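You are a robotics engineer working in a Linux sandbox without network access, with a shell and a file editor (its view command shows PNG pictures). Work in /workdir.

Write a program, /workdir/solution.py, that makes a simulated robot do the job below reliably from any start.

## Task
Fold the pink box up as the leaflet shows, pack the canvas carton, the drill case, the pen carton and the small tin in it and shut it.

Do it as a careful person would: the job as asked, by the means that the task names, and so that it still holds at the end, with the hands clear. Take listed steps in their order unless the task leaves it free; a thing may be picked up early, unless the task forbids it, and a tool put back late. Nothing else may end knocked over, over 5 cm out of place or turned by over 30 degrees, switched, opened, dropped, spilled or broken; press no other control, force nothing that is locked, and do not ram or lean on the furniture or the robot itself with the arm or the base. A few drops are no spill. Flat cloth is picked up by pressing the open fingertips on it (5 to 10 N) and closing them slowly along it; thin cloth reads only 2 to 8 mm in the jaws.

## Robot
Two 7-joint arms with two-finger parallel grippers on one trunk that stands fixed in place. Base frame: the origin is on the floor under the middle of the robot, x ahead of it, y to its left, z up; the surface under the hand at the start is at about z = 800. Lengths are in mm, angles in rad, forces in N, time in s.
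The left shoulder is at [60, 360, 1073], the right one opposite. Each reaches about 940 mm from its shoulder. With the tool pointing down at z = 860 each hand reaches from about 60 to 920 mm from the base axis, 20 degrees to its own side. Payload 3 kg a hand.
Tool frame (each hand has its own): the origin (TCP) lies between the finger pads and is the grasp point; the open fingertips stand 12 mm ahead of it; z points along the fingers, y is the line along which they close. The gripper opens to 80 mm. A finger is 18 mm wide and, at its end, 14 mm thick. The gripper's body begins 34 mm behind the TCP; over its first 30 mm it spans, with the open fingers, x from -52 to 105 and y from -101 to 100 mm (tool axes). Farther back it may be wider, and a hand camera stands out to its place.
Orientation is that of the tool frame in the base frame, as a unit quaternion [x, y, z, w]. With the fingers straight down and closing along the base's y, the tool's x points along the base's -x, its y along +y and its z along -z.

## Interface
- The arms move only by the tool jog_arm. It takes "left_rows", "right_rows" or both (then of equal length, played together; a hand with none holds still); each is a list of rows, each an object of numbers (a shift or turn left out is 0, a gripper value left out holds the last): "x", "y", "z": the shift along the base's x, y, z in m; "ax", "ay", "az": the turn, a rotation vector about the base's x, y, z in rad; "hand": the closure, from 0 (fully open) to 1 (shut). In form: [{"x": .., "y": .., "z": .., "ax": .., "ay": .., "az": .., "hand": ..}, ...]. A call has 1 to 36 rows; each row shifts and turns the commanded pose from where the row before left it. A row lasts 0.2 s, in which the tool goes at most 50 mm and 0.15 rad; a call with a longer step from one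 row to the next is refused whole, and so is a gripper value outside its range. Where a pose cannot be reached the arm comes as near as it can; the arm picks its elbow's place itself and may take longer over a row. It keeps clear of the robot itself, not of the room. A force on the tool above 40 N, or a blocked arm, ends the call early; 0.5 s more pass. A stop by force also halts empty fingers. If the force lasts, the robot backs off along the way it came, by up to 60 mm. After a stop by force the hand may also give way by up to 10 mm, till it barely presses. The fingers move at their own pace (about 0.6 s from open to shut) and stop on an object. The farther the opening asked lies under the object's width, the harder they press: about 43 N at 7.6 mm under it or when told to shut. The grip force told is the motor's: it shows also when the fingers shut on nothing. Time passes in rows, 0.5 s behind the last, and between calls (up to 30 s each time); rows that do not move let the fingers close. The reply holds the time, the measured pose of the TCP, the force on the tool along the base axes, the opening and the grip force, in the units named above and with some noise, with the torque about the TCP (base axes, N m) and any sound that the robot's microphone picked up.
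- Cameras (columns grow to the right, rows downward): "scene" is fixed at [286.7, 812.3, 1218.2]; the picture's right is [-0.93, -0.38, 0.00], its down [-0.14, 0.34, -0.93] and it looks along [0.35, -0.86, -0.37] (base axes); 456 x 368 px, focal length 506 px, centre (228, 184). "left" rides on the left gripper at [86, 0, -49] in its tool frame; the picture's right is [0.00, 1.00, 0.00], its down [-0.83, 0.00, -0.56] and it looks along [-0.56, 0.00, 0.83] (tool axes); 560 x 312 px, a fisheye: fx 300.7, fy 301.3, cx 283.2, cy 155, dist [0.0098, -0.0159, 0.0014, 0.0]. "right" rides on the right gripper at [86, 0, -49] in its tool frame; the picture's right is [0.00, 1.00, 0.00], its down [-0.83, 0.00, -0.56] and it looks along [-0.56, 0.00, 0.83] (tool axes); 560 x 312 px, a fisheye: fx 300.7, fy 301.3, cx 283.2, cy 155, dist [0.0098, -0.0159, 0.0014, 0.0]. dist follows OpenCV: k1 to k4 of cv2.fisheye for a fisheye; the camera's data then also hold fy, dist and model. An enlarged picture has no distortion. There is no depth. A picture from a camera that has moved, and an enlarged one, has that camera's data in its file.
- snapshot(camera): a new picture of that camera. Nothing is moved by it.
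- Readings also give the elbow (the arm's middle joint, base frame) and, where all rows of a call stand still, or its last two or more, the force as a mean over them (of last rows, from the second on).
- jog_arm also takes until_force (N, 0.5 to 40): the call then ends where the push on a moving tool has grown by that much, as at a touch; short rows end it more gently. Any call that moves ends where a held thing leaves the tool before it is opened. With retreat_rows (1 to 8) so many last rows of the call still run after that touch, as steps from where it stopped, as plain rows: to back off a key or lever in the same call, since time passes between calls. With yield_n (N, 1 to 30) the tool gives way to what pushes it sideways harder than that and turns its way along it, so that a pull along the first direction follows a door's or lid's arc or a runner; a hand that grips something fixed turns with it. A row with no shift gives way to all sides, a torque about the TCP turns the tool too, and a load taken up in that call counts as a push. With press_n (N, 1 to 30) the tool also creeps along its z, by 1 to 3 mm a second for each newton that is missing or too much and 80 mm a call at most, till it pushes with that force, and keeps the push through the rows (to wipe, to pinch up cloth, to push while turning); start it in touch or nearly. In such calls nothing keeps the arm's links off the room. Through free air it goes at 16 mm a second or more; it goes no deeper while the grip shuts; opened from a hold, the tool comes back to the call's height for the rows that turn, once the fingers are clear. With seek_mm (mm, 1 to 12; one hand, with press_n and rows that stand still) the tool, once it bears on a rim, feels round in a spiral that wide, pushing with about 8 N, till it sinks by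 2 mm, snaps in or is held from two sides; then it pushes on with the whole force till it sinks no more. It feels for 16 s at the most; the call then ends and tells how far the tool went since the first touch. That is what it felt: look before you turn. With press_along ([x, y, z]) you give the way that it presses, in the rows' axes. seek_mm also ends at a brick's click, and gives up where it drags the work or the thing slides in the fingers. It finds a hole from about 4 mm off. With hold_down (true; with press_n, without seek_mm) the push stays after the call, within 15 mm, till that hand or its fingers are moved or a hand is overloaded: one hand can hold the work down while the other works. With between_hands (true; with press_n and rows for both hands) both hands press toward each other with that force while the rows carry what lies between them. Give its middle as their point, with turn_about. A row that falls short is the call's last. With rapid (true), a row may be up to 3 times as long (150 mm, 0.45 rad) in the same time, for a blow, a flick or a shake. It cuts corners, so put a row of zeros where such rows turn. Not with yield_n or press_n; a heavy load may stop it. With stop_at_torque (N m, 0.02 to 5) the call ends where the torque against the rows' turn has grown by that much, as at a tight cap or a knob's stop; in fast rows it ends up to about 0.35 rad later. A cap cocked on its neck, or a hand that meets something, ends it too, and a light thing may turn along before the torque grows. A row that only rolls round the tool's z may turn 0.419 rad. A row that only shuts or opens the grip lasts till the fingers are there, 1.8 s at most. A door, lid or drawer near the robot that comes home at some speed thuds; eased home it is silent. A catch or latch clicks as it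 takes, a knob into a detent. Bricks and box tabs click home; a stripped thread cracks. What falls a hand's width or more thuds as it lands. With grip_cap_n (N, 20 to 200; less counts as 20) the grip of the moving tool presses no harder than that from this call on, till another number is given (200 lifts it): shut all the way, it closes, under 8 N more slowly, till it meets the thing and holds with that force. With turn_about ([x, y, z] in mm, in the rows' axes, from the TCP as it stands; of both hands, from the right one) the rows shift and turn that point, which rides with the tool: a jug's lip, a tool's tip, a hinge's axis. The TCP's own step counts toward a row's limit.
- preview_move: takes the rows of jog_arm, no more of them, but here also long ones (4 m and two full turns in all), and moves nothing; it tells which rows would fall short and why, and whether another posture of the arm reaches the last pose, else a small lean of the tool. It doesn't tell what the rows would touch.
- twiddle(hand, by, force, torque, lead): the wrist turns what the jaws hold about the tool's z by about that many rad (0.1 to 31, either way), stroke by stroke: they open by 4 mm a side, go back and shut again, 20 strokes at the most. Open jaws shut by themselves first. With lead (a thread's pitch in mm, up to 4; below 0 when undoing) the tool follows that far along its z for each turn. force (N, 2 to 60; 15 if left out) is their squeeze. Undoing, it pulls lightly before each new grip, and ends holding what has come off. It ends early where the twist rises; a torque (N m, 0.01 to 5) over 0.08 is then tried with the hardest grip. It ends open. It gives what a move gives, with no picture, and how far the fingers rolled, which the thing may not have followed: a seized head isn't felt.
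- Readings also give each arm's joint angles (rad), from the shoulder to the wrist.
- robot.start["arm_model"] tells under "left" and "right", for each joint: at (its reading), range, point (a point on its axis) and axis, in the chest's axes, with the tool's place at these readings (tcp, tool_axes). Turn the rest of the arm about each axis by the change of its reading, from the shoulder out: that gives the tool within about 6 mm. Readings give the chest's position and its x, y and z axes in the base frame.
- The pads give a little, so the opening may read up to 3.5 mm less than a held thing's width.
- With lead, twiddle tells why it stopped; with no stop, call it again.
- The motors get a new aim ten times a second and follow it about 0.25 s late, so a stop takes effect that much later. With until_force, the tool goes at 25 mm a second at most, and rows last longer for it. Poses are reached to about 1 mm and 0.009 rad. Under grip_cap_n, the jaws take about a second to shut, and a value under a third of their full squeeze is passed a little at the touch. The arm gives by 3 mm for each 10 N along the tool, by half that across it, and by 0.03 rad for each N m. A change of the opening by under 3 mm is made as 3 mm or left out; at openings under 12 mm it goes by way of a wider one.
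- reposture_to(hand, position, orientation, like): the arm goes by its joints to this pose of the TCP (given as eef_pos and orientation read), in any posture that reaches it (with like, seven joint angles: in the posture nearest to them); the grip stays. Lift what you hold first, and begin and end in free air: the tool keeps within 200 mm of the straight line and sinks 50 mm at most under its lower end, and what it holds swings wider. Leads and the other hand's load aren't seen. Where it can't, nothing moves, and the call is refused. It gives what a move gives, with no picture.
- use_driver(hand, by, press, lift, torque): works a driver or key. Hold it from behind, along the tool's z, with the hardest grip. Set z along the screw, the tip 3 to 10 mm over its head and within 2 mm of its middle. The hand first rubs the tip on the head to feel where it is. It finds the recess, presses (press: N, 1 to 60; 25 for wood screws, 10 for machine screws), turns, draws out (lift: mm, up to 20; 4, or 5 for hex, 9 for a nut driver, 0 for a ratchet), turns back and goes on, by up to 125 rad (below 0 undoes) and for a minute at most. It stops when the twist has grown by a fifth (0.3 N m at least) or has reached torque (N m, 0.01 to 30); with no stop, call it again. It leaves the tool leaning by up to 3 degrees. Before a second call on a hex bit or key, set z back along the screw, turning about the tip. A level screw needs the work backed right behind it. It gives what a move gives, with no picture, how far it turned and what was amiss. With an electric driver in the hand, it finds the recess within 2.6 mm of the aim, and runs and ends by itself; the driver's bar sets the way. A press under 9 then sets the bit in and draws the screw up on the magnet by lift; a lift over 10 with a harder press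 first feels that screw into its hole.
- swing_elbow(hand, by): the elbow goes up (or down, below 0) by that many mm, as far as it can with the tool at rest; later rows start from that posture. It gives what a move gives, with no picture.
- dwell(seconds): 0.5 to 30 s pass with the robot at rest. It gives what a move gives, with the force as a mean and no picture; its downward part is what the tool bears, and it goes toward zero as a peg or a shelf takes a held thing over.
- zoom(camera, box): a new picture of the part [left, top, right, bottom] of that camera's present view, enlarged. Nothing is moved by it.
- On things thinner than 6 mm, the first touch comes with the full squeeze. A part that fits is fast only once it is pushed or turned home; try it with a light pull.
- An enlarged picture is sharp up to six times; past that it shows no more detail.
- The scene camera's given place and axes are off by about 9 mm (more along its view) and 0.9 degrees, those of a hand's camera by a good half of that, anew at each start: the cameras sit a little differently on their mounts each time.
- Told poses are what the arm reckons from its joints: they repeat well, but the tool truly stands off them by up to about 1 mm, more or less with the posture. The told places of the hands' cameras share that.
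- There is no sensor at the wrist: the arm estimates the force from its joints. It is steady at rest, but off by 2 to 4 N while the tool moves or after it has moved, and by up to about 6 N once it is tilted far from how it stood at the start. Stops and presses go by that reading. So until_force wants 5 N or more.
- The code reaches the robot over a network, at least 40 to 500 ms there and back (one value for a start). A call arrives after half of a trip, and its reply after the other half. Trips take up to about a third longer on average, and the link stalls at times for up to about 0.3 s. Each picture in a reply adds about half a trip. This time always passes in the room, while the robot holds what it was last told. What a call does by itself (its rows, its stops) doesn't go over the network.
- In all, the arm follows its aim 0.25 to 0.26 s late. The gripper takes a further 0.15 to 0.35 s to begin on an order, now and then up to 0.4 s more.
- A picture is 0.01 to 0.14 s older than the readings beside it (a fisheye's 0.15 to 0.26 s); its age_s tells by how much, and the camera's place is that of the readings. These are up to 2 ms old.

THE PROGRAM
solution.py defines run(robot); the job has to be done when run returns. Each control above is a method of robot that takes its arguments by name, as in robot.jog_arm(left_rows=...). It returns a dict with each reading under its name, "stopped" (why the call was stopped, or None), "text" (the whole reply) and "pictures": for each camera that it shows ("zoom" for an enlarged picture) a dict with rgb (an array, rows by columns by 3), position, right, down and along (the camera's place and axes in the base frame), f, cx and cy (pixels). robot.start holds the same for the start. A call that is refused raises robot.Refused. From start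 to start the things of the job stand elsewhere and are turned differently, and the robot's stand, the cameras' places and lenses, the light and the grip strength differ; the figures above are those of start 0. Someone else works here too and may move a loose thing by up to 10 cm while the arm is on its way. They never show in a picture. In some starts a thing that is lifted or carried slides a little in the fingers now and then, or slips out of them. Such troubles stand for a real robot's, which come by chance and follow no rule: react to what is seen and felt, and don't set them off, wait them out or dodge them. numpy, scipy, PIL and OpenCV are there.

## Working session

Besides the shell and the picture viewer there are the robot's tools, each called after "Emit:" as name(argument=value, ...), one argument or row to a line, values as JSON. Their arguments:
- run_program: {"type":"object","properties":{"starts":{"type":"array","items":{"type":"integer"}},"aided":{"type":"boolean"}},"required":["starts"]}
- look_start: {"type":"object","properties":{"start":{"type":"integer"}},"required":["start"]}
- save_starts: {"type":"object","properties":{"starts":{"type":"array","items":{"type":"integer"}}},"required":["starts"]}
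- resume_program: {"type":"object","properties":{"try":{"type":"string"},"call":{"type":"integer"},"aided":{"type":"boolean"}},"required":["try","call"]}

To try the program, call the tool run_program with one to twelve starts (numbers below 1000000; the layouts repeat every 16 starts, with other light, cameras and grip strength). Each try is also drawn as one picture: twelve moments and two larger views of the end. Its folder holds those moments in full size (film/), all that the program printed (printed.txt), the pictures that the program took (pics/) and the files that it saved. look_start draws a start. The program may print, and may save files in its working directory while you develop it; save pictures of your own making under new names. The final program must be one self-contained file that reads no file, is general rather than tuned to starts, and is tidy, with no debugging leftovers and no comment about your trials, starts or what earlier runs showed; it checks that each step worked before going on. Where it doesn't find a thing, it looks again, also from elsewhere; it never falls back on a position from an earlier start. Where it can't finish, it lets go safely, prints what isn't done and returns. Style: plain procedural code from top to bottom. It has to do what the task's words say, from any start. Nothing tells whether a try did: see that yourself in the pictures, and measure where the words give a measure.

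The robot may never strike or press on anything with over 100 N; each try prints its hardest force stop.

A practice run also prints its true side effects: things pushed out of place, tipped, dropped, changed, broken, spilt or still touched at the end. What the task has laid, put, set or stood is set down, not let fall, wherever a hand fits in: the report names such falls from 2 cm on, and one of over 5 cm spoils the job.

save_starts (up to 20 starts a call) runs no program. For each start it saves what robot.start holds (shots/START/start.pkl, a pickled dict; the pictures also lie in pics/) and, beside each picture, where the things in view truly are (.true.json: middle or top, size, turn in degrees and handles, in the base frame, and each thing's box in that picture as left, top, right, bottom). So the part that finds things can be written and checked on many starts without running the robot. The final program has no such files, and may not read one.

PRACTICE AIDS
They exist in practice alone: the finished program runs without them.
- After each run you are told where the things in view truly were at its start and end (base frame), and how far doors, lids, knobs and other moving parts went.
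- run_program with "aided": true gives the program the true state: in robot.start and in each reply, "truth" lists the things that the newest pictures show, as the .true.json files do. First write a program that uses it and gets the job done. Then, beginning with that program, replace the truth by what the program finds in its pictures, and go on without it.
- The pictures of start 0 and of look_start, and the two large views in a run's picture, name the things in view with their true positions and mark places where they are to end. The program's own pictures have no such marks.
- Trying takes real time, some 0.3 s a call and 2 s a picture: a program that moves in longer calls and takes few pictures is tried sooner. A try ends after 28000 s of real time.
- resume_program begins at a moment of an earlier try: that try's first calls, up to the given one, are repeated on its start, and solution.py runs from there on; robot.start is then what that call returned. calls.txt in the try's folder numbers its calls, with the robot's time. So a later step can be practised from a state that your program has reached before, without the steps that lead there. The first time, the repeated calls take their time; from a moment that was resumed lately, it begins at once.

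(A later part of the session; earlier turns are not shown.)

```bash
cd /workdir && for s in 4 1 5 9; do echo "--- $s"; sed -n '/^== 10/,$p' runs/050_start$s/log.txt | cut -c1-260; grep '^S' runs/050_start$s/log.txt; done; echo; sed -n '/^== 10/,$p' runs/049_start10/log.txt | cut -c1-260
```

```text
--- 4
== 10 shut the lid call 387
# 388 travel<park  l [-284.7  719.4  300.3] F [ 2.  -0.6 -0.8] w 80.1 J [0.46 -0.80 -0.60 2.58 -0.44 1.29 0.13]
# 389 travel<park  r [-222.  -230.7  300.7] F [3.1 0.2 0. ] w 80.1 J [0.01 -0.42 -0.31 2.40 -0.14 1.14 -0.21]
# 390 travel<approach  r [-91.5 -29.4 137.3] F [ 3.5 -1.7 -0.6] w 50.1 J [0.34 0.15 -0.22 2.26 0.05 0.74 -1.49]
# 391 hold_wall<slide_tray  r [-91.  -29.7  43.3] F [ 3.8 -1.4 -0.1] w 50.1 J [0.30 0.35 -0.18 2.27 0.12 0.53 -1.54]
# 392 hold_wall<slide_tray  r [-91.2 -29.8  43. ] F [ 4.  -1.6 -0.3] w 2.7 J [0.30 0.35 -0.18 2.28 0.12 0.52 -1.54]
# 393 slide_tray<place_tray  r [-90.8 -30.   43.8] F [ 4.9 -0.3 -0.4] w 2.7 J [0.30 0.34 -0.18 2.29 0.12 0.52 -1.54]
# 394 release_wall<slide_tray  r [-91.1 -29.8  44.1] F [ 4.5 -0.5  0. ] w 39.9 J [0.30 0.34 -0.18 2.29 0.12 0.52 -1.54]
# 395 release_wall<slide_tray  r [-91.8 -29.3 134.5] F [ 4.9  0.6 -1. ] w 39.9 J [0.31 0.14 -0.20 2.27 0.04 0.72 -1.48]
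# 396 travel<look_at  r [ -60.  -129.5  310.5] F [ 3.1  0.6 -0.1] w 79.8 J [0.26 0.19 -0.36 1.69 0.04 1.53 -0.11]
@ 397 r box 680.7,-269.9,0.1 cov 0.91 err 0.7,-0.9,0.1 rwg=96(92)
# 398 travel<approach  l [ -1.  139.6 142.4] F [ 1.1 -1.9 -1.5] w 60.0 J [2.86 -1.41 -1.80 1.45 -0.88 0.69 -0.72]
! 399 steady_tray<close_lid  l [ -1.5 133.  129.1] F [ 0.5 -2.4 -1.6] w 60.0 J [2.86 -1.67 -1.58 1.40 -1.24 0.85 -0.62] left hand out of reach, approached as far as the arm can: row 1 (row 1: joint 1 at its end (1 is at the shoulder); short by 13.0 mm and 0.0 
P shut the lid: the arm falls short
# 400 back_off<shut_lid  l [ -1.9 133.1 129.4] F [ 1.1 -1.8 -2. ] w 60.0 J [2.85 -1.67 -1.58 1.40 -1.24 0.85 -0.62]
# 401 back_off<shut_lid  l [ -1.  161.7 227.5] F [ 0.7 -2.2 -1.7] w 60.0 J [2.77 -1.41 -1.61 1.48 -0.98 0.86 -0.63]
# 402 back_off<shut_lid  r [ -61.2 -129.6  310.3] F [ 3.  -0.8  1.4] w 79.8 J [0.26 0.19 -0.36 1.69 0.04 1.53 -0.11]
# 403 back_off<shut_lid  r [ -50.8 -129.5  419.4] F [ 3.4  1.  -0.4] w 79.8 J [0.29 0.26 -0.43 1.33 0.08 1.83 -0.13]
# 404 travel<park  l [-278.7  720.7  300.5] F [ 1.4 -1.3 -0.9] w 80.1 J [0.94 -1.16 -0.89 2.52 -0.79 1.58 0.47]
# 405 travel<look_at  r [-79.4   0.1 262.5] F [ 3.4 -1.  -0.1] w 79.8 J [0.46 0.06 -0.30 2.00 0.03 1.17 0.14]
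@ 406 r box 681.5,-268.9,-0.1 cov 0.90 err 1.5,0.1,-0.1 lid=0 flap=62
P Stopped: could not shut the lid.  Not done: shut the lid.
# 407 back_off<let_go  l [-282.8  718.4  300.4] F [ 1.3 -1.1 -0.9] w 80.1 J [0.94 -1.16 -0.89 2.52 -0.79 1.58 0.47]
# 408 back_off<let_go  l [-283.1  718.8  410.1] F [ 0.7  0.5 -1.6] w 80.1 J [1.00 -1.08 -0.73 2.27 -0.65 1.77 0.44]
# 409 travel<park  l [-283.6  718.8  298.8] F [ 1.3 -0.3 -1.5] w 80.1 J [0.94 -1.16 -0.89 2.53 -0.79 1.57 0.48]
# 410 back_off<let_go  r [-79.9  -1.1 262.6] F [ 4.2 -0.1 -0.4] w 79.8 J [0.46 0.06 -0.30 2.00 0.03 1.17 0.14]
# 411 back_off<let_go  r [-76.5  -1.1 372.3] F [ 1.7 -0.7 -1.8] w 79.8 J [0.45 0.02 -0.29 1.76 0.02 1.44 0.15]
# 412 travel<park  r [-220.9 -231.9  299.3] F [ 2.8 -0.3  0.1] w 79.8 J [0.24 -0.46 -0.52 2.40 -0.24 1.16 -0.14]
== end call 412
S table 800.5 edge 580 leaflet [ 805.7 -124. ] lane -270 [ 2.5  2.1 -8.2  0.7 -0.1 -0.1]
--- 1
== 10 shut the lid call 365
# 366 travel<park  l [-188.   717.7  300.1] F [ 0.1 -1.1  0.5] w 80.0 J [0.86 -1.08 -0.86 2.54 -0.74 1.51 0.42]
# 367 travel<park  r [-120.1 -232.3  300.9] F [-1.7  0.4  1.6] w 79.4 J [-0.07 -0.41 -0.24 2.40 -0.10 1.14 -0.25]
# 368 travel<approach  r [-90.8 -30.5 136.9] F [ 0.6 -0.6  1.5] w 49.6 J [0.34 -0.11 -0.21 2.59 -0.04 0.66 -1.39]
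# 369 hold_wall<slide_tray  r [-90.9 -30.6  41.9] F [0.1 0.1 3.2] w 49.6 J [0.34 0.15 -0.18 2.61 0.07 0.39 -1.47]
# 370 hold_wall<slide_tray  r [-90.9 -30.5  42. ] F [ 0.1 -0.3  3.2] w 2.9 J [0.34 0.15 -0.18 2.62 0.07 0.38 -1.47]
# 371 slide_tray<place_tray  r [-90.2 -31.1  42.7] F [-0.9 -1.2  2.3] w 2.9 J [0.34 0.14 -0.19 2.62 0.06 0.38 -1.48]
# 372 release_wall<slide_tray  r [-90.1 -31.1  42.8] F [-0.8 -1.   2.3] w 39.7 J [0.34 0.14 -0.19 2.62 0.07 0.38 -1.48]
# 373 release_wall<slide_tray  r [-90.5 -31.  132.7] F [-1.  -0.1  1.4] w 39.7 J [0.33 -0.11 -0.20 2.60 -0.04 0.65 -1.40]
# 374 travel<look_at  r [ -59.  -131.   309.1] F [-2.2 -0.8  1. ] w 79.8 J [0.12 -0.12 -0.19 2.06 -0.04 1.46 -0.06]
@ 375 r box 582.1,-270.5,0.1 cov 0.90 err 0.1,0.5,0.1
# 376 travel<approach  l [ -0.2 139.2 141.1] F [-0.5  3.3  0.7] w 60.0 J [2.73 -1.31 -1.84 1.82 -1.03 0.51 -0.47]
# 377 steady_tray<close_lid  l [-0.4 99.1 66.6] F [-3.1  1.8  4. ] w 60.0 J [2.86 -1.51 -1.87 1.66 -1.23 0.51 -0.42]
# 378 steady_tray<close_lid  l [  0.1 100.3  59.6] F [-2.4  1.9 10.1] w 60.0 J [2.85 -1.54 -1.87 1.65 -1.25 0.52 -0.42]
# 379 travel<approach  r [   1.1 -353.4   94.7] F [-1.  -1.3 -0.2] w 43.9 J [-0.24 0.52 -0.39 1.83 0.63 1.21 -0.95]
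# 380 raise_lid<close_lid  r [   1.2 -319.9   32.8] F [-0.6 -1.3  1. ] w 43.9 J [-0.22 0.59 -0.33 1.90 0.70 1.07 -0.99]
# 381 raise_lid<close_lid  r [   1.1 -320.    33.3] F [-0.9 -1.7  0.7] w 2.9 J [-0.21 0.59 -0.33 1.90 0.70 1.07 -0.99]
# 382 raise_lid<close_lid  r [  2.  -71.8 245.1] F [-0.2  0.   0.7] w 2.9 J [0.50 0.07 -0.24 2.11 -0.73 1.28 0.59]
# 383 raise_lid<close_lid  r [   1.2 -247.7  175.7] F [-1.2 -1.6  4.4] w 2.9 J [0.20 0.11 -0.45 2.23 -0.23 0.77 -0.10]
# 384 raise_lid<close_lid  r [   1.2 -246.9  174.7] F [-0.6  0.5  1.1] w 60.2 J [0.20 0.11 -0.45 2.23 -0.22 0.77 -0.10]
# 385 raise_lid<close_lid  r [   1.6 -246.8  235.1] F [-1.4 -1.3  1.6] w 60.2 J [0.20 0.02 -0.45 2.17 -0.25 0.93 -0.10]
# 386 travel<look_at  r [ -35.9 -230.8  283.5] F [-0.6 -0.8  0.8] w 80.0 J [0.19 0.02 -0.45 1.97 -0.05 1.40 -0.25]
@ 387 r box 580.5,-274.0,0.4 cov 0.90 err 0.5,-0.0,0.4 BW=26 flap=62(62)
# 388 travel<approach  r [  23.1 -355.5  175.6] F [-2.3 -0.2  0.5] w 0.0 J [-0.28 0.56 -0.43 1.59 0.71 1.56 -2.48]
# 389 swing_lid_over<close_lid  r [  23.4 -300.5   50.9] F [-1.9 -1.4  0.7] w 0.0 J [-0.22 0.66 -0.37 1.76 0.80 1.30 -2.57]
# 390 swing_lid_over<close_lid  r [   1.6 -134.6  177.6] F [-3.3 -3.1  0.6] w 80.0 J [0.07 0.23 -0.41 2.10 0.85 1.31 -0.80]
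# 391 swing_lid_over<close_lid  r [  2.2 -70.8  90.8] F [-1.2 -0.7  3.2] w 80.0 J [0.26 0.28 -0.37 2.23 0.84 0.91 -0.73]
# 392 swing_lid_over<close_lid  r [  1.6 -67.2  82.2] F [-1.3 -2.6  2.3] w 80.0 J [0.18 0.34 -0.34 2.20 0.98 1.04 -0.86]
# 393 tuck_flap<close_lid  l [  2.2 172.9  76.6] F [-2.   3.   2.5] w 60.0 J [2.65 -1.49 -1.85 1.84 -1.24 0.52 -0.45]
# 394 tuck_flap<close_lid  r [  2.5 -59.7  76.6] F [-2.4  0.   1.5] w 80.0 J [0.29 0.30 -0.35 2.24 0.84 0.84 -0.70]
# 395 tuck_flap<close_lid  l [ -0.3 104.6 103.2] F [-1.1  3.1  2.1] w 39.9 J [2.83 -1.47 -1.82 1.69 -1.22 0.55 -0.39]
! 396 tuck_flap<close_lid  l [-0.6 84.4 91.9] F [-2.9  4.9  1.6] w 40.1 J [2.86 -1.72 -1.66 1.61 -1.49 0.73 -0.34] left hand out of reach, approached as far as the arm can: row 11 (row 11: joint 1, 2 at its end (1 is at the shoulder); short by 4.0 mm and 0.0 r
P shut the lid: the arm falls short
# 397 back_off<shut_lid  l [-0.6 84.3 91.9] F [-2.8  4.9  1.5] w 40.1 J [2.86 -1.72 -1.66 1.61 -1.49 0.73 -0.34]
# 398 back_off<shut_lid  l [ -0.8 112.5 189.9] F [-0.1  3.   0.2] w 40.1 J [2.77 -1.45 -1.65 1.73 -1.23 0.71 -0.34]
# 399 back_off<shut_lid  r [  2.2 -59.8  76.7] F [-3.5  0.3  1.9] w 80.0 J [0.29 0.30 -0.35 2.24 0.84 0.84 -0.71]
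# 400 back_off<shut_lid  r [  1.1 -78.  182.4] F [-1.1 -1.   2. ] w 80.0 J [0.28 0.09 -0.40 2.22 0.62 1.00 -0.52]
# 401 park<lid_is_shut  l [ -0.9 112.4 200.5] F [-0.5  2.2 -0.3] w 40.1 J [2.77 -1.44 -1.63 1.73 -1.22 0.73 -0.34]
# 402 travel<park  l [-174.7  725.4  299.8] F [-2.4  0.7  0.9] w 80.0 J [1.02 -1.24 -0.91 2.52 -0.85 1.64 0.54]
# 403 park<lid_is_shut  l [-174.9  725.   299.8] F [-0.4  0.5  2.1] w 80.0 J [-0.28 -0.64 0.02 2.60 0.02 1.18 -0.27]
# 404 travel<look_at  r [-79.3   0.1 263.3] F [-0.6 -1.3  1.5] w 80.0 J [0.38 -0.24 -0.18 2.34 -0.03 1.12 0.22]
@ 405 r box 650.8,-380.3,48.2 cov 0.14 err 70.8,-107.3,48.2 lid=40(40) flap=62(62)
# 406 travel<look_at  r [-89.5 -41.  297.9] F [-0.4  1.3  1.4] w 80.0 J [0.43 -0.33 -0.29 2.32 -0.12 1.22 -0.23]
@ 407 r box 562.2,-418.9,-40.4 cov 0.08 err -17.8,-145.9,-40.4 BW=26(48) lid=0(40) flap=62(62)
# 408 travel<look_at  r [-132.9    1.6  358.6] F [-0.9 -0.7  1.3] w 80.0 J [0.39 -0.46 -0.15 2.29 -0.04 1.40 0.27]
@ 409 r box 633.1,-396.1,46.7 cov 0.17 err 53.1,-123.1,46.7 lid=100(40) flap=80(62)
P Stopped: the box is not to be seen.  Not done: shut the lid.
# 410 back_off<let_go  l [-174.5  725.5  300.2] F [-0.8  0.3  1.8] w 80.0 J [-0.28 -0.64 0.02 2.60 0.01 1.18 -0.27]
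# 411 back_off<let_go  l [-174.7  725.4  410.5] F [-1.2 -0.9  0.2] w 80.0 J [-0.27 -0.65 0.01 2.33 0.01 1.47 -0.27]
# 412 travel<park  l [-175.6  725.4  300.7] F [-2.   0.5  1.9] w 80.0 J [-0.27 -0.65 0.01 2.60 0.01 1.19 -0.26]
# 413 back_off<let_go  r [-132.8    1.6  358.5] F [-0.4 -0.3  1.3] w 80.0 J [0.39 -0.46 -0.15 2.29 -0.04 1.40 0.27]
# 414 back_off<let_go  r [-129.2    1.6  469.2] F [-1.5  0.3 -0.3] w 80.0 J [0.38 -0.42 -0.13 1.97 -0.03 1.67 0.26]
# 415 travel<park  r [-122.6 -226.1  300.6] F [-0.4  0.7  1.3] w 80.0 J [0.22 -0.46 -0.50 2.40 -0.23 1.15 -0.14]
== end call 415
S table 799.6 edge 481 leaflet [704.8 -70. ] lane -270 [-4.1  2.3 -3.6  0.1 -0.1 -0.1]
--- 5
== 10 shut the lid call 395
# 396 travel<park  l [-187.6  732.3  299.9] F [ 0.2 -1.4 -0.7] w 79.6 J [0.20 -0.70 -0.39 2.59 -0.27 1.22 -0.02]
# 397 travel<park  r [-126.4 -217.5  303.2] F [-0.7 -0.3 -0.9] w 79.6 J [0.10 -0.44 -0.40 2.40 -0.18 1.15 -0.18]
# 398 travel<approach  r [-92.3 -29.8 139.8] F [ 1.1 -1.1  0.8] w 49.6 J [0.57 -0.13 -0.47 2.58 -0.09 0.68 -1.39]
# 399 hold_wall<slide_tray  r [-92.2 -31.2  44.8] F [-2.  -0.5  1.2] w 49.6 J [0.56 0.15 -0.43 2.61 0.17 0.40 -1.58]
# 400 hold_wall<slide_tray  r [-92.2 -31.1  45. ] F [-2.2 -0.1  0.8] w 2.7 J [0.57 0.15 -0.43 2.61 0.16 0.40 -1.58]
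# 401 slide_tray<place_tray  r [-92.8 -31.9  48. ] F [ 0.2  1.6 -0.1] w 2.7 J [0.57 0.13 -0.44 2.63 0.14 0.40 -1.57]
# 402 release_wall<slide_tray  r [-92.7 -31.8  49.1] F [1.1 1.2 0.8] w 39.8 J [0.57 0.12 -0.45 2.63 0.13 0.40 -1.56]
# 403 release_wall<slide_tray  r [-93.1 -31.9 139. ] F [-1.4  0.8  1.3] w 39.8 J [0.55 -0.15 -0.46 2.61 -0.11 0.67 -1.39]
# 404 travel<look_at  r [ -60.9 -130.2  312.2] F [ 0.5  0.3 -0.1] w 79.9 J [0.31 -0.14 -0.40 2.06 -0.07 1.46 -0.07]
@ 405 r box 578.2,-286.1,0.1 cov 0.92 err 0.2,-1.1,0.1
# 406 travel<approach  l [  0.8 138.8 142.4] F [ 2.   1.8 -1.9] w 59.5 J [1.06 0.58 -0.41 1.76 1.40 0.76 -1.86]
# 407 steady_tray<close_lid  l [ 1.4 99.2 66.5] F [ 1.6  2.5 -1.2] w 59.5 J [1.05 0.79 -0.36 1.60 1.52 0.72 -1.92]
# 408 steady_tray<close_lid  l [ 1.3 98.7 62.1] F [-0.6  3.2  9.8] w 59.8 J [1.04 0.80 -0.35 1.60 1.53 0.72 -1.93]
# 409 travel<approach  r [  -1.4 -352.    97.2] F [-1.3 -0.6  0. ] w 43.9 J [-0.12 0.56 -0.55 1.81 0.70 1.27 -1.01]
# 410 raise_lid<close_lid  r [  -0.9 -319.4   35.9] F [-1.3 -0.9  1.4] w 43.9 J [-0.11 0.62 -0.49 1.88 0.77 1.14 -1.05]
# 411 raise_lid<close_lid  r [  -1.  -319.7   35.9] F [-0.4 -1.3 -0.7] w 2.7 J [-0.11 0.62 -0.49 1.88 0.77 1.13 -1.05]
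# 412 raise_lid<close_lid  r [ -0.3 -71.5 247.8] F [ 1.4 -0.8 -0.1] w 2.7 J [0.73 0.05 -0.50 2.14 -0.74 1.26 0.58]
# 413 raise_lid<close_lid  r [  -0.1 -246.1  178.1] F [-1.7 -0.7  0.7] w 2.7 J [0.41 0.11 -0.70 2.24 -0.19 0.76 -0.15]
# 414 raise_lid<close_lid  r [  -0.2 -246.   178.1] F [-0.9  0.1 -0.3] w 59.8 J [0.41 0.11 -0.70 2.24 -0.19 0.76 -0.14]
# 415 raise_lid<close_lid  r [  -0.4 -245.7  238. ] F [0.7 1.8 0.4] w 59.8 J [0.42 0.00 -0.69 2.18 -0.26 0.92 -0.12]
# 416 travel<look_at  r [ -37.2 -230.4  286.1] F [-1.7  0.3 -1.4] w 79.9 J [0.40 0.02 -0.69 1.97 -0.06 1.41 -0.27]
@ 417 r box 577.5,-289.5,0.2 cov 0.96 err -0.5,-1.5,0.2 BW=24 flap=62(62)
# 418 travel<approach  r [  21.4 -357.3  171.2] F [-2.4 -0.7  1.1] w 0.0 J [-0.20 0.62 -0.57 1.55 0.77 1.62 -2.53]
# 419 swing_lid_over<close_lid  r [  21.6 -302.    46.1] F [-2.7 -2.3  0.3] w 0.0 J [-0.12 0.72 -0.53 1.74 0.89 1.38 -2.64]
# 420 swing_lid_over<close_lid  r [   0.1 -135.4  179.8] F [-1.8 -2.2 -0.4] w 79.9 J [0.25 0.26 -0.65 2.09 0.88 1.37 -0.83]
# 421 swing_lid_over<close_lid  r [ -0.1 -71.   93.4] F [-1.5 -0.4  1.8] w 79.9 J [0.40 0.29 -0.55 2.24 0.87 0.95 -0.77]
# 422 swing_lid_over<close_lid  r [  0.5 -66.7  85.3] F [-1.9 -2.1  1.8] w 79.9 J [0.35 0.36 -0.55 2.20 1.02 1.09 -0.89]
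# 423 tuck_flap<close_lid  l [  2.2 171.9  77. ] F [ 0.9  0.7 -1.2] w 59.5 J [1.01 0.66 -0.40 1.80 1.53 0.76 -2.04]
# 424 tuck_flap<close_lid  r [  0.3 -60.4  79.6] F [-2.2 -1.5  2.1] w 79.9 J [0.46 0.32 -0.56 2.25 0.89 0.89 -0.75]
# 425 tuck_flap<close_lid  l [  1.4 103.8 103.9] F [ 2.2  2.2 -1.8] w 39.4 J [1.05 0.71 -0.37 1.64 1.45 0.73 -1.86]
# 426 tuck_flap<close_lid  l [ 1.1 80.1 91.6] F [ 1.6  3.2 -0.8] w 39.4 J [1.06 0.78 -0.35 1.56 1.45 0.71 -1.82]
# 427 tuck_flap<close_lid  l [ 1.6 83.5 72. ] F [ 1.5  3.3 -1.2] w 39.4 J [1.06 0.81 -0.37 1.55 1.50 0.71 -1.86] r [  0.5 -56.6  75.4] F [-1.3 -3.8  3. ] w 79.6 J [0.54 0.30 -0.58 2.28 0.77 0.77 -0.63]
# 428 tuck_flap<close_lid  l [  0.6 174.5 132.2] F [ 1.1  0.9 -1.6] w 39.4 J [1.02 0.54 -0.41 1.84 1.42 0.77 -1.94]
# 429 tuck_flap<close_lid  r [  0.8 -51.3  67.9] F [-0.1  0.4  3.4] w 79.9 J [0.67 0.32 -0.64 2.31 0.56 0.64 -0.41]
# 430 tuck_flap<close_lid  r [  0.4 -54.9  74.9] F [0.1 0.5 1.3] w 79.9 J [0.68 0.30 -0.65 2.31 0.54 0.65 -0.40]
# 431 tuck_flap<close_lid  r [ -0.  -55.  195.2] F [-0.6 -0.1  0. ] w 79.9 J [0.74 0.01 -0.74 2.27 0.18 0.87 -0.12]
# 432 park<lid_is_shut  l [  1.3 174.6 200.2] F [ 0.7  0.8 -3. ] w 39.4 J [1.08 0.44 -0.48 1.84 1.29 0.80 -1.80]
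# 433 travel<park  l [-173.7  739.4  299.6] F [-0.8  0.9 -1.3] w 79.6 J [0.20 -0.70 -0.39 2.59 -0.27 1.22 -0.01]
# 434 travel<look_at  r [-78.2  -1.  266.6] F [ 0.  -0.7  1.6] w 79.9 J [0.79 -0.31 -0.60 2.34 -0.17 1.15 0.30]
# 435 travel<look_at  r [-78.8   0.8 262.4] F [-1.2  1.   0.9] w 79.9 J [0.79 -0.31 -0.60 2.35 -0.17 1.14 0.30]
@ 436 r box 619.9,-434.6,34.6 cov 0.19 err 40.9,-148.6,34.6 lid=55(47) flap=110(52)
# 437 travel<look_at  r [-89.2 -41.5 297.6] F [-1.5 -1.5  1.3] w 79.9 J [0.79 -0.42 -0.64 2.33 -0.28 1.25 -0.14]
@ 438 r box 655.8,-376.2,40.2 cov 0.06 err 76.8,-90.2,40.2 BW=88(50) lid=93(47) flap=86(52)
# 439 travel<look_at  r [-132.3    1.   358.2] F [1.4 0.9 0.5] w 79.9 J [0.73 -0.54 -0.46 2.30 -0.20 1.42 0.38]
@ 440 r box 609.8,-408.7,31.3 cov 0.14 err 30.8,-122.7,31.3 lid=91(47) flap=86(52)
P Stopped: the box is not to be seen.  Not done: shut the lid.
# 441 back_off<let_go  l [-173.3  739.4  299.6] F [-0.7  0.5 -1. ] w 79.6 J [0.20 -0.69 -0.39 2.59 -0.27 1.22 -0.01]
# 442 back_off<let_go  l [-172.8  738.5  409.2] F [-0.2 -0.8 -1.6] w 79.6 J [0.21 -0.70 -0.33 2.32 -0.21 1.49 -0.03]
# 443 travel<park  l [-174.5  739.8  299.9] F [ 0.6 -1.3 -0.4] w 79.6 J [0.19 -0.69 -0.39 2.59 -0.26 1.22 -0.02]
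# 444 back_off<let_go  r [-132.1    1.   358.1] F [-0.7  0.7 -0.2] w 79.9 J [0.73 -0.54 -0.46 2.30 -0.20 1.42 0.38]
# 445 back_off<let_go  r [-128.7    0.4  468.5] F [-2.3  1.3  0. ] w 79.9 J [0.76 -0.49 -0.43 1.99 -0.16 1.69 0.37]
# 446 travel<park  r [-119.  -209.9  300.6] F [-0.7  0.8 -0.2] w 79.9 J [0.59 -0.60 -0.81 2.39 -0.45 1.23 0.04]
== end call 446
S table 800.2 edge 480 leaflet [704.1 -68. ] lane -286 [ 3.8 -1.   4.2 -0.4  0.6 -0.3]
--- 9
== 10 shut the lid call 421
# 422 travel<park  l [-238.5  719.2  300. ] F [-1.1 -1.2  0.1] w 80.0 J [0.79 -1.01 -0.82 2.55 -0.68 1.45 0.36]
# 423 travel<park  r [-167.7 -229.4  301.5] F [ 0.5 -0.1  0.6] w 80.0 J [-0.70 -0.43 0.33 2.41 0.14 1.14 -0.46]
# 424 travel<approach  r [-92.8 -29.6 137.5] F [-0.2 -1.3  1.5] w 50.0 J [-0.33 0.00 0.45 2.45 -0.01 0.68 -1.43]
# 425 hold_wall<slide_tray  r [-92.7 -28.6  42.6] F [-1.8 -0.8  1.4] w 50.0 J [-0.34 0.26 0.43 2.47 -0.26 0.44 -1.25]
# 426 hold_wall<slide_tray  r [-92.8 -29.1  41.9] F [ 0.2 -0.7  1.6] w 2.9 J [-0.34 0.26 0.43 2.47 -0.26 0.44 -1.25]
# 427 slide_tray<place_tray  r [-93.5 -28.5  42.5] F [-0.4 -0.5  0.3] w 2.9 J [-0.34 0.26 0.43 2.47 -0.26 0.44 -1.26]
# 428 release_wall<slide_tray  r [-93.4 -28.5  42.5] F [-0.2 -0.5  0.2] w 39.9 J [-0.34 0.26 0.43 2.47 -0.26 0.44 -1.26]
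# 429 release_wall<slide_tray  r [-93.8 -29.1 132.3] F [-0.4  0.1 -0.4] w 39.9 J [-0.38 0.01 0.51 2.46 -0.01 0.66 -1.44]
# 430 travel<look_at  r [ -60.9 -129.6  309.2] F [-1.8 -0.5  0. ] w 80.0 J [-0.47 0.02 0.40 1.90 -0.03 1.48 -0.06]
@ 431 r box 626.7,-268.4,-0.3 cov 0.92 err -0.3,0.6,-0.3 lbe=89(85)
# 432 travel<approach  l [ -0.  138.9 142.3] F [-1.8 -1.  -0.7] w 60.0 J [2.79 -1.29 -1.87 1.67 -0.84 0.55 -0.65]
! 433 steady_tray<close_lid  l [ -0.5 104.   73.1] F [-0.7  0.1 -0.5] w 60.0 J [2.86 -1.72 -1.67 1.50 -1.36 0.74 -0.52] left hand out of reach, approached as far as the arm can: row 3 (row 3: joint 1, 2 at its end (1 is at the shoulder); short by 8.0 mm and 0.
P shut the lid: the arm falls short
# 434 back_off<shut_lid  l [ -0.6 103.9  73.3] F [-0.9 -0.1 -0.3] w 60.0 J [2.86 -1.72 -1.67 1.50 -1.36 0.74 -0.52]
# 435 back_off<shut_lid  l [  0.  132.8 171.6] F [-0.1 -0.6 -2.5] w 60.0 J [2.77 -1.45 -1.69 1.63 -1.10 0.73 -0.52]
# 436 back_off<shut_lid  r [ -58.5 -131.8  309.3] F [-0.5 -1.   0.1] w 80.0 J [-0.47 0.02 0.40 1.90 -0.03 1.48 -0.06]
# 437 back_off<shut_lid  r [ -47.6 -131.9  418.7] F [-0.9 -0.4 -2. ] w 80.0 J [-0.45 0.06 0.39 1.58 -0.04 1.77 -0.05]
# 438 park<lid_is_shut  l [  0.3 132.6 200.7] F [-0.9 -0.3 -2.1] w 60.0 J [2.76 -1.42 -1.65 1.62 -1.07 0.76 -0.51]
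# 439 travel<park  l [-229.6  717.5  300.6] F [ 0.2 -1.2 -1.1] w 80.0 J [0.96 -1.18 -0.90 2.52 -0.81 1.59 0.49]
# 440 travel<look_at  r [-78.9  -0.1 263.6] F [-0.2 -1.4  0.3] w 80.0 J [-0.32 -0.11 0.49 2.19 0.07 1.14 0.13]
@ 441 r box 625.9,-268.3,-0.3 cov 0.93 err -1.1,0.7,-0.3 lid=-0 flap=61 lbe=88(85)
P Stopped: could not shut the lid.  Not done: shut the lid.
# 442 back_off<let_go  l [-228.2  717.3  300.7] F [-0.6 -1.1 -1.5] w 80.0 J [0.96 -1.18 -0.90 2.52 -0.81 1.59 0.49]
# 443 back_off<let_go  l [-228.7  717.5  410.3] F [-1.  -0.5 -1.9] w 80.0 J [1.02 -1.10 -0.74 2.27 -0.66 1.78 0.46]
# 444 travel<park  l [-229.3  716.9  300.7] F [0.2 0.5 0.2] w 80.0 J [0.96 -1.18 -0.89 2.53 -0.81 1.59 0.49]
# 445 back_off<let_go  r [-78.   -0.2 263.6] F [-1.6  0.2  1.2] w 80.0 J [-0.32 -0.11 0.49 2.19 0.07 1.14 0.13]
# 446 back_off<let_go  r [-73.9  -0.5 373.1] F [-2.1 -0.3 -1.1] w 80.0 J [-0.39 -0.17 0.53 1.95 0.09 1.42 0.11]
# 447 travel<park  r [-165.  -232.2  299.9] F [-1.5 -0.7  0.1] w 80.0 J [-0.55 -0.41 0.19 2.41 0.08 1.13 -0.41]
== end call 447
S table 799.5 edge 528 leaflet [752.1 -72. ] lane -270 [ 5.8  3.7 -0.3  0.  -0.2  0.3]

== 10 shut the lid call 381
# 382 travel<park  l [-178.3  718.8  300.1] F [ 0.   0.4 -0.5] w 79.7 J [-0.27 -0.64 0.01 2.60 0.01 1.18 -0.27]
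# 383 travel<park  r [-118.2 -230.1  301.6] F [ 0.9  0.7 -0.1] w 80.0 J [-0.49 -0.40 0.14 2.40 0.07 1.13 -0.38]
# 384 travel<approach  r [-90.4 -29.5 137.2] F [ 0.6 -0.1  0.4] w 49.9 J [-0.10 -0.12 0.25 2.59 0.06 0.67 -1.47]
# 385 hold_wall<slide_tray  r [-90.6 -29.3  42.3] F [ 0.6  1.  -0.8] w 49.9 J [-0.10 0.14 0.23 2.62 -0.07 0.39 -1.38]
# 386 hold_wall<slide_tray  r [-90.6 -29.4  42.4] F [ 0.8  1.3 -0.8] w 2.9 J [-0.10 0.14 0.23 2.62 -0.07 0.39 -1.37]
# 387 slide_tray<place_tray  r [-89.2 -28.2  43. ] F [ 0.6  1.4 -1.4] w 2.9 J [-0.10 0.14 0.23 2.62 -0.07 0.39 -1.38]
# 388 release_wall<slide_tray  r [-89.3 -29.1  43.9] F [-0.2  1.  -1.8] w 39.7 J [-0.11 0.14 0.23 2.62 -0.06 0.39 -1.38]
# 389 release_wall<slide_tray  r [-89.  -28.8 133.8] F [-0.5 -1.3 -0.7] w 39.7 J [-0.10 -0.11 0.25 2.60 0.06 0.66 -1.47]
# 390 travel<look_at  r [ -58.3 -129.5  310.3] F [1.4 0.3 0.1] w 79.7 J [-0.31 -0.13 0.22 2.08 0.01 1.45 -0.09]
@ 391 r box 579.8,-270.0,0.1 cov 0.88 err -1.2,0.0,0.1
# 392 travel<approach  l [ -1.  138.7 141.6] F [-2.4 -0.6  0.2] w 59.5 J [0.49 0.53 0.24 1.82 1.08 0.54 -1.79]
# 393 steady_tray<close_lid  l [ 0.2 98.9 66. ] F [-1.7 -0.6  0. ] w 59.5 J [0.53 0.74 0.28 1.67 1.11 0.44 -1.85]
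# 394 steady_tray<close_lid  l [ 0.1 98.8 61.6] F [-4.2  1.3 10.7] w 59.8 J [0.52 0.76 0.29 1.67 1.12 0.44 -1.86]
# 395 travel<approach  r [   1.5 -351.6   94.6] F [ 0.8 -0.1  0.2] w 43.8 J [-0.65 0.48 0.08 1.86 0.42 1.11 -0.82]
# 396 raise_lid<close_lid  r [   2.  -319.    32.5] F [ 1.1  0.1 -0.4] w 43.8 J [-0.62 0.55 0.10 1.93 0.46 0.96 -0.84]
# 397 raise_lid<close_lid  r [   1.4 -319.2   33.2] F [ 1.6 -1.2 -0.7] w 2.9 J [-0.62 0.55 0.10 1.94 0.46 0.96 -0.84]
# 398 raise_lid<close_lid  r [  2.2 -70.5 245.3] F [ 2.2  0.7 -1.2] w 2.9 J [-0.01 0.07 0.28 2.11 -0.75 1.30 0.62]
# 399 raise_lid<close_lid  r [   1.6 -246.2  176.1] F [ 0.5 -1.8  3.1] w 2.9 J [-0.27 0.09 0.02 2.24 -0.29 0.76 -0.04]
# 400 raise_lid<close_lid  r [   1.3 -246.4  175.6] F [0.4 0.4 0.2] w 59.8 J [-0.27 0.09 0.02 2.25 -0.29 0.76 -0.04]
# 401 raise_lid<close_lid  r [   1.3 -244.8  235.1] F [0.5 0.2 0.9] w 59.8 J [-0.27 0.00 0.03 2.18 -0.25 0.92 -0.09]
# 402 travel<look_at  r [ -35.5 -229.5  283.9] F [1.4 0.2 0. ] w 79.7 J [-0.27 0.01 0.02 1.99 -0.07 1.39 -0.24]
@ 403 r box 580.5,-272.8,-0.1 cov 0.90 err -0.5,0.2,-0.1 BW=25 flap=62(61)
# 404 travel<approach  r [  23.1 -354.9  170.5] F [1.4 1.1 0.6] w 0.0 J [-0.62 0.51 0.00 1.63 0.53 1.46 -2.38]
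# 405 swing_lid_over<close_lid  r [  24.  -299.9   46. ] F [ 2.5 -0.5  0.7] w 0.0 J [-0.58 0.62 0.05 1.80 0.59 1.17 -2.45]
# 406 swing_lid_over<close_lid  r [   1.5 -133.8  177.1] F [ 0.6 -0.9  1.1] w 80.0 J [-0.38 0.20 0.06 2.12 0.79 1.23 -0.73]
# 407 swing_lid_over<close_lid  r [  2.2 -69.7  90.3] F [ 0.6 -0.4  3.2] w 80.0 J [-0.21 0.26 0.13 2.26 0.72 0.81 -0.63]
# 408 swing_lid_over<close_lid  r [  1.9 -66.   82.4] F [ 0.1 -2.2  1.8] w 80.0 J [-0.28 0.31 0.15 2.22 0.85 0.92 -0.76]
# 409 tuck_flap<close_lid  l [ -1.8 171.4  75.8] F [-2.2 -0.1 -0.5] w 59.5 J [0.39 0.62 0.31 1.85 1.18 0.48 -1.98]
# 410 tuck_flap<close_lid  r [  1.9 -58.8  76.8] F [ 1.3 -1.4  0.8] w 80.0 J [-0.18 0.28 0.13 2.27 0.70 0.74 -0.60]
# 411 tuck_flap<close_lid  l [ -0.3 103.4 103.8] F [-2.4 -0.5  1. ] w 39.7 J [0.51 0.67 0.29 1.71 1.05 0.47 -1.77]
# 412 tuck_flap<close_lid  l [-1.1 80.4 91.7] F [-1.7  3.7 -0.7] w 39.7 J [0.54 0.73 0.29 1.64 1.02 0.45 -1.74]
# 413 tuck_flap<close_lid  l [-0.8 83.7 71.5] F [-1.4  4.1 -1.8] w 39.7 J [0.53 0.77 0.30 1.63 1.04 0.43 -1.77] r [  2.6 -55.6  72.8] F [-1.  -3.3  2.8] w 80.0 J [-0.10 0.27 0.10 2.30 0.53 0.64 -0.43]
# 414 tuck_flap<close_lid  l [ -0.9 173.9 131.7] F [-1.2 -0.7 -1.6] w 39.7 J [0.40 0.50 0.29 1.89 1.10 0.54 -1.86]
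# 415 tuck_flap<close_lid  r [  1.8 -50.8  64.6] F [0.2 1.  0.7] w 80.0 J [0.04 0.27 0.02 2.33 0.25 0.54 -0.15]
# 416 tuck_flap<close_lid  r [  1.9 -53.2  71.5] F [0.1 1.4 0.2] w 80.0 J [0.04 0.25 0.01 2.32 0.24 0.56 -0.14]
# 417 tuck_flap<close_lid  r [  1.3 -53.5 192.3] F [2.1 0.7 0.3] w 80.0 J [0.04 0.02 -0.01 2.27 0.17 0.85 -0.07]
# 418 park<lid_is_shut  l [ -1.  174.3 199.6] F [-1.5  0.8 -0.6] w 39.7 J [0.41 0.38 0.26 1.90 1.00 0.62 -1.71]
# 419 travel<park  l [-182.4  721.1  299.3] F [-1.6  0.4  0.1] w 79.7 J [-0.30 -0.64 0.04 2.60 0.03 1.19 -0.28]
# 420 travel<look_at  r [-76.8   0.  263.6] F [ 1.2 -0.3 -0.3] w 80.0 J [0.10 -0.23 0.08 2.33 0.04 1.12 0.17]
@ 421 r box 580.7,-270.9,-0.1 cov 0.89 err -0.3,-0.9,-0.1 lid=93(91) flap=86(88)
# 422 travel<park  r [-118.1 -229.8  300.6] F [ 1.   0.6 -0.7] w 80.0 J [-0.10 -0.41 -0.21 2.41 -0.09 1.13 -0.26]
P The box is folded, packed and shut.
== end call 422
```

```bash
cd /workdir && ls runs/050_start5 runs/050_start5/film; cat dev/kin.py
```

```text
runs/050_start5:
calls.txt
film
film.png
log.txt
pics
pics.pkl
printed.txt
solution.py
state0.pkl
state1.pkl
state10.pkl
state100.pkl
state2.pkl
state3.pkl
state4.pkl
state5.pkl
state6.pkl
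state7.pkl
state8.pkl
state9.pkl

runs/050_start5/film:
00_0s.png
01_37s.png
02_60s.png
03_94s.png
04_134s.png
05_172s.png
06_241s.png
07_299s.png
08_418s.png
09_577s.png
10_641s.png
11_743s.png
import numpy as np,pickle
from scipy.spatial.transform import Rotation as Rot
from lib0 import *
M=pickle.load(open('/workdir/shots/0/start.pkl','rb'))['arm_model']
CH=np.array([0,0,1073.])
def rod(a,t):
    K=np.array([[0,-a[2],a[1]],[a[2],0,-a[0]],[-a[1],a[0],0]]); return np.eye(3)+np.sin(t)*K+(1-np.cos(t))*K@K
A={h:dict(at=np.array(m['at']),pt=np.array(m['point'])+CH,ax=np.array(m['axis'])/np.linalg.norm(m['axis'],axis=1)[:,None],tcp=np.array(m['tcp'])+CH,R=Rot.from_matrix(np.array(m['tool_axes']).T).as_matrix(),lim=np.array(m['range'])) for h,m in M.items()}
def fk(h,q):
    a=A[h];R=np.eye(3);t=np.zeros(3);P=[];X=[]
    for i in range(7):
        P.append(R@a['pt'][i]+t);X.append(R@a['ax'][i])
        Q=rod(a['ax'][i],q[i]-a['at'][i]); t=R@(a['pt'][i]-Q@a['pt'][i])+t; R=R@Q
    return R@a['tcp']+t,R@a['R'],np.array(P),np.array(X)
def ik(h,p,R,q=None,n=80):
    a=A[h]; q=np.array(a['at'] if q is None else q,float)
    for it in range(n):
        p0,R0,P,X=fk(h,q)
        e=np.r_[(p-p0)/300,Rot.from_matrix(R@R0.T).as_rotvec()]
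        if np.linalg.norm(e)<5e-4: break
        J=np.vstack([np.cross(X,p0-P).T/300,X.T])
        for k in range(2):
            d=J.T@np.linalg.solve(J@J.T+1e-3*np.eye(6),e)
            bad=((q<=a['lim'][:,0])&(d<0))|((q>=a['lim'][:,1])&(d>0))
            if not bad.any():break
            J[:,bad]=0
        q=np.clip(q+d*min(1,0.2/np.abs(d).max()),a['lim'][:,0],a['lim'][:,1])
    return q,np.linalg.norm(e)*300
def margin(h,q):
    l=A[h]['lim'];m=np.minimum(q-l[:,0],l[:,1]-q);return m.min(),int(m.argmin())+1
if __name__=='__main__':
    print(fk('right',[0.045, 0.305, 0.023, 2.475, -0.031, 0.361, -0.005])[0],fk('left',[0.627, 1.309, 0.208, 0.764, -0.23, 0.649, 0.003])[0])
    # tilt limits (deg) in four directions
    for h,pts in (('right',[(x,y) for y in (-100,-300,-550) for x in (450,500,600,700,800,860)]),('left',[(x,y) for y in (-100,-200,-300) for x in (500,600,700)])):
        for x,y in pts:
            out=[]
            for name,f in (('point+x',lambda a:Ry(-a)),('-x',Ry),('+y',Rx),('-y',lambda a:Rx(-a))):
                q=None;ok=[]
                for a in range(0,91,5):
                    q,e=ik(h,np.array([x,y,830.]),f(a)@DOWN,q,40)
                    if e<2 and fk(h,q)[2][3][2]>1000: ok.append(a)
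                out.append(f'{name}:{ok[0]}..{ok[-1]}' if ok else name+':none')
            print(h,x,y,*out)
```

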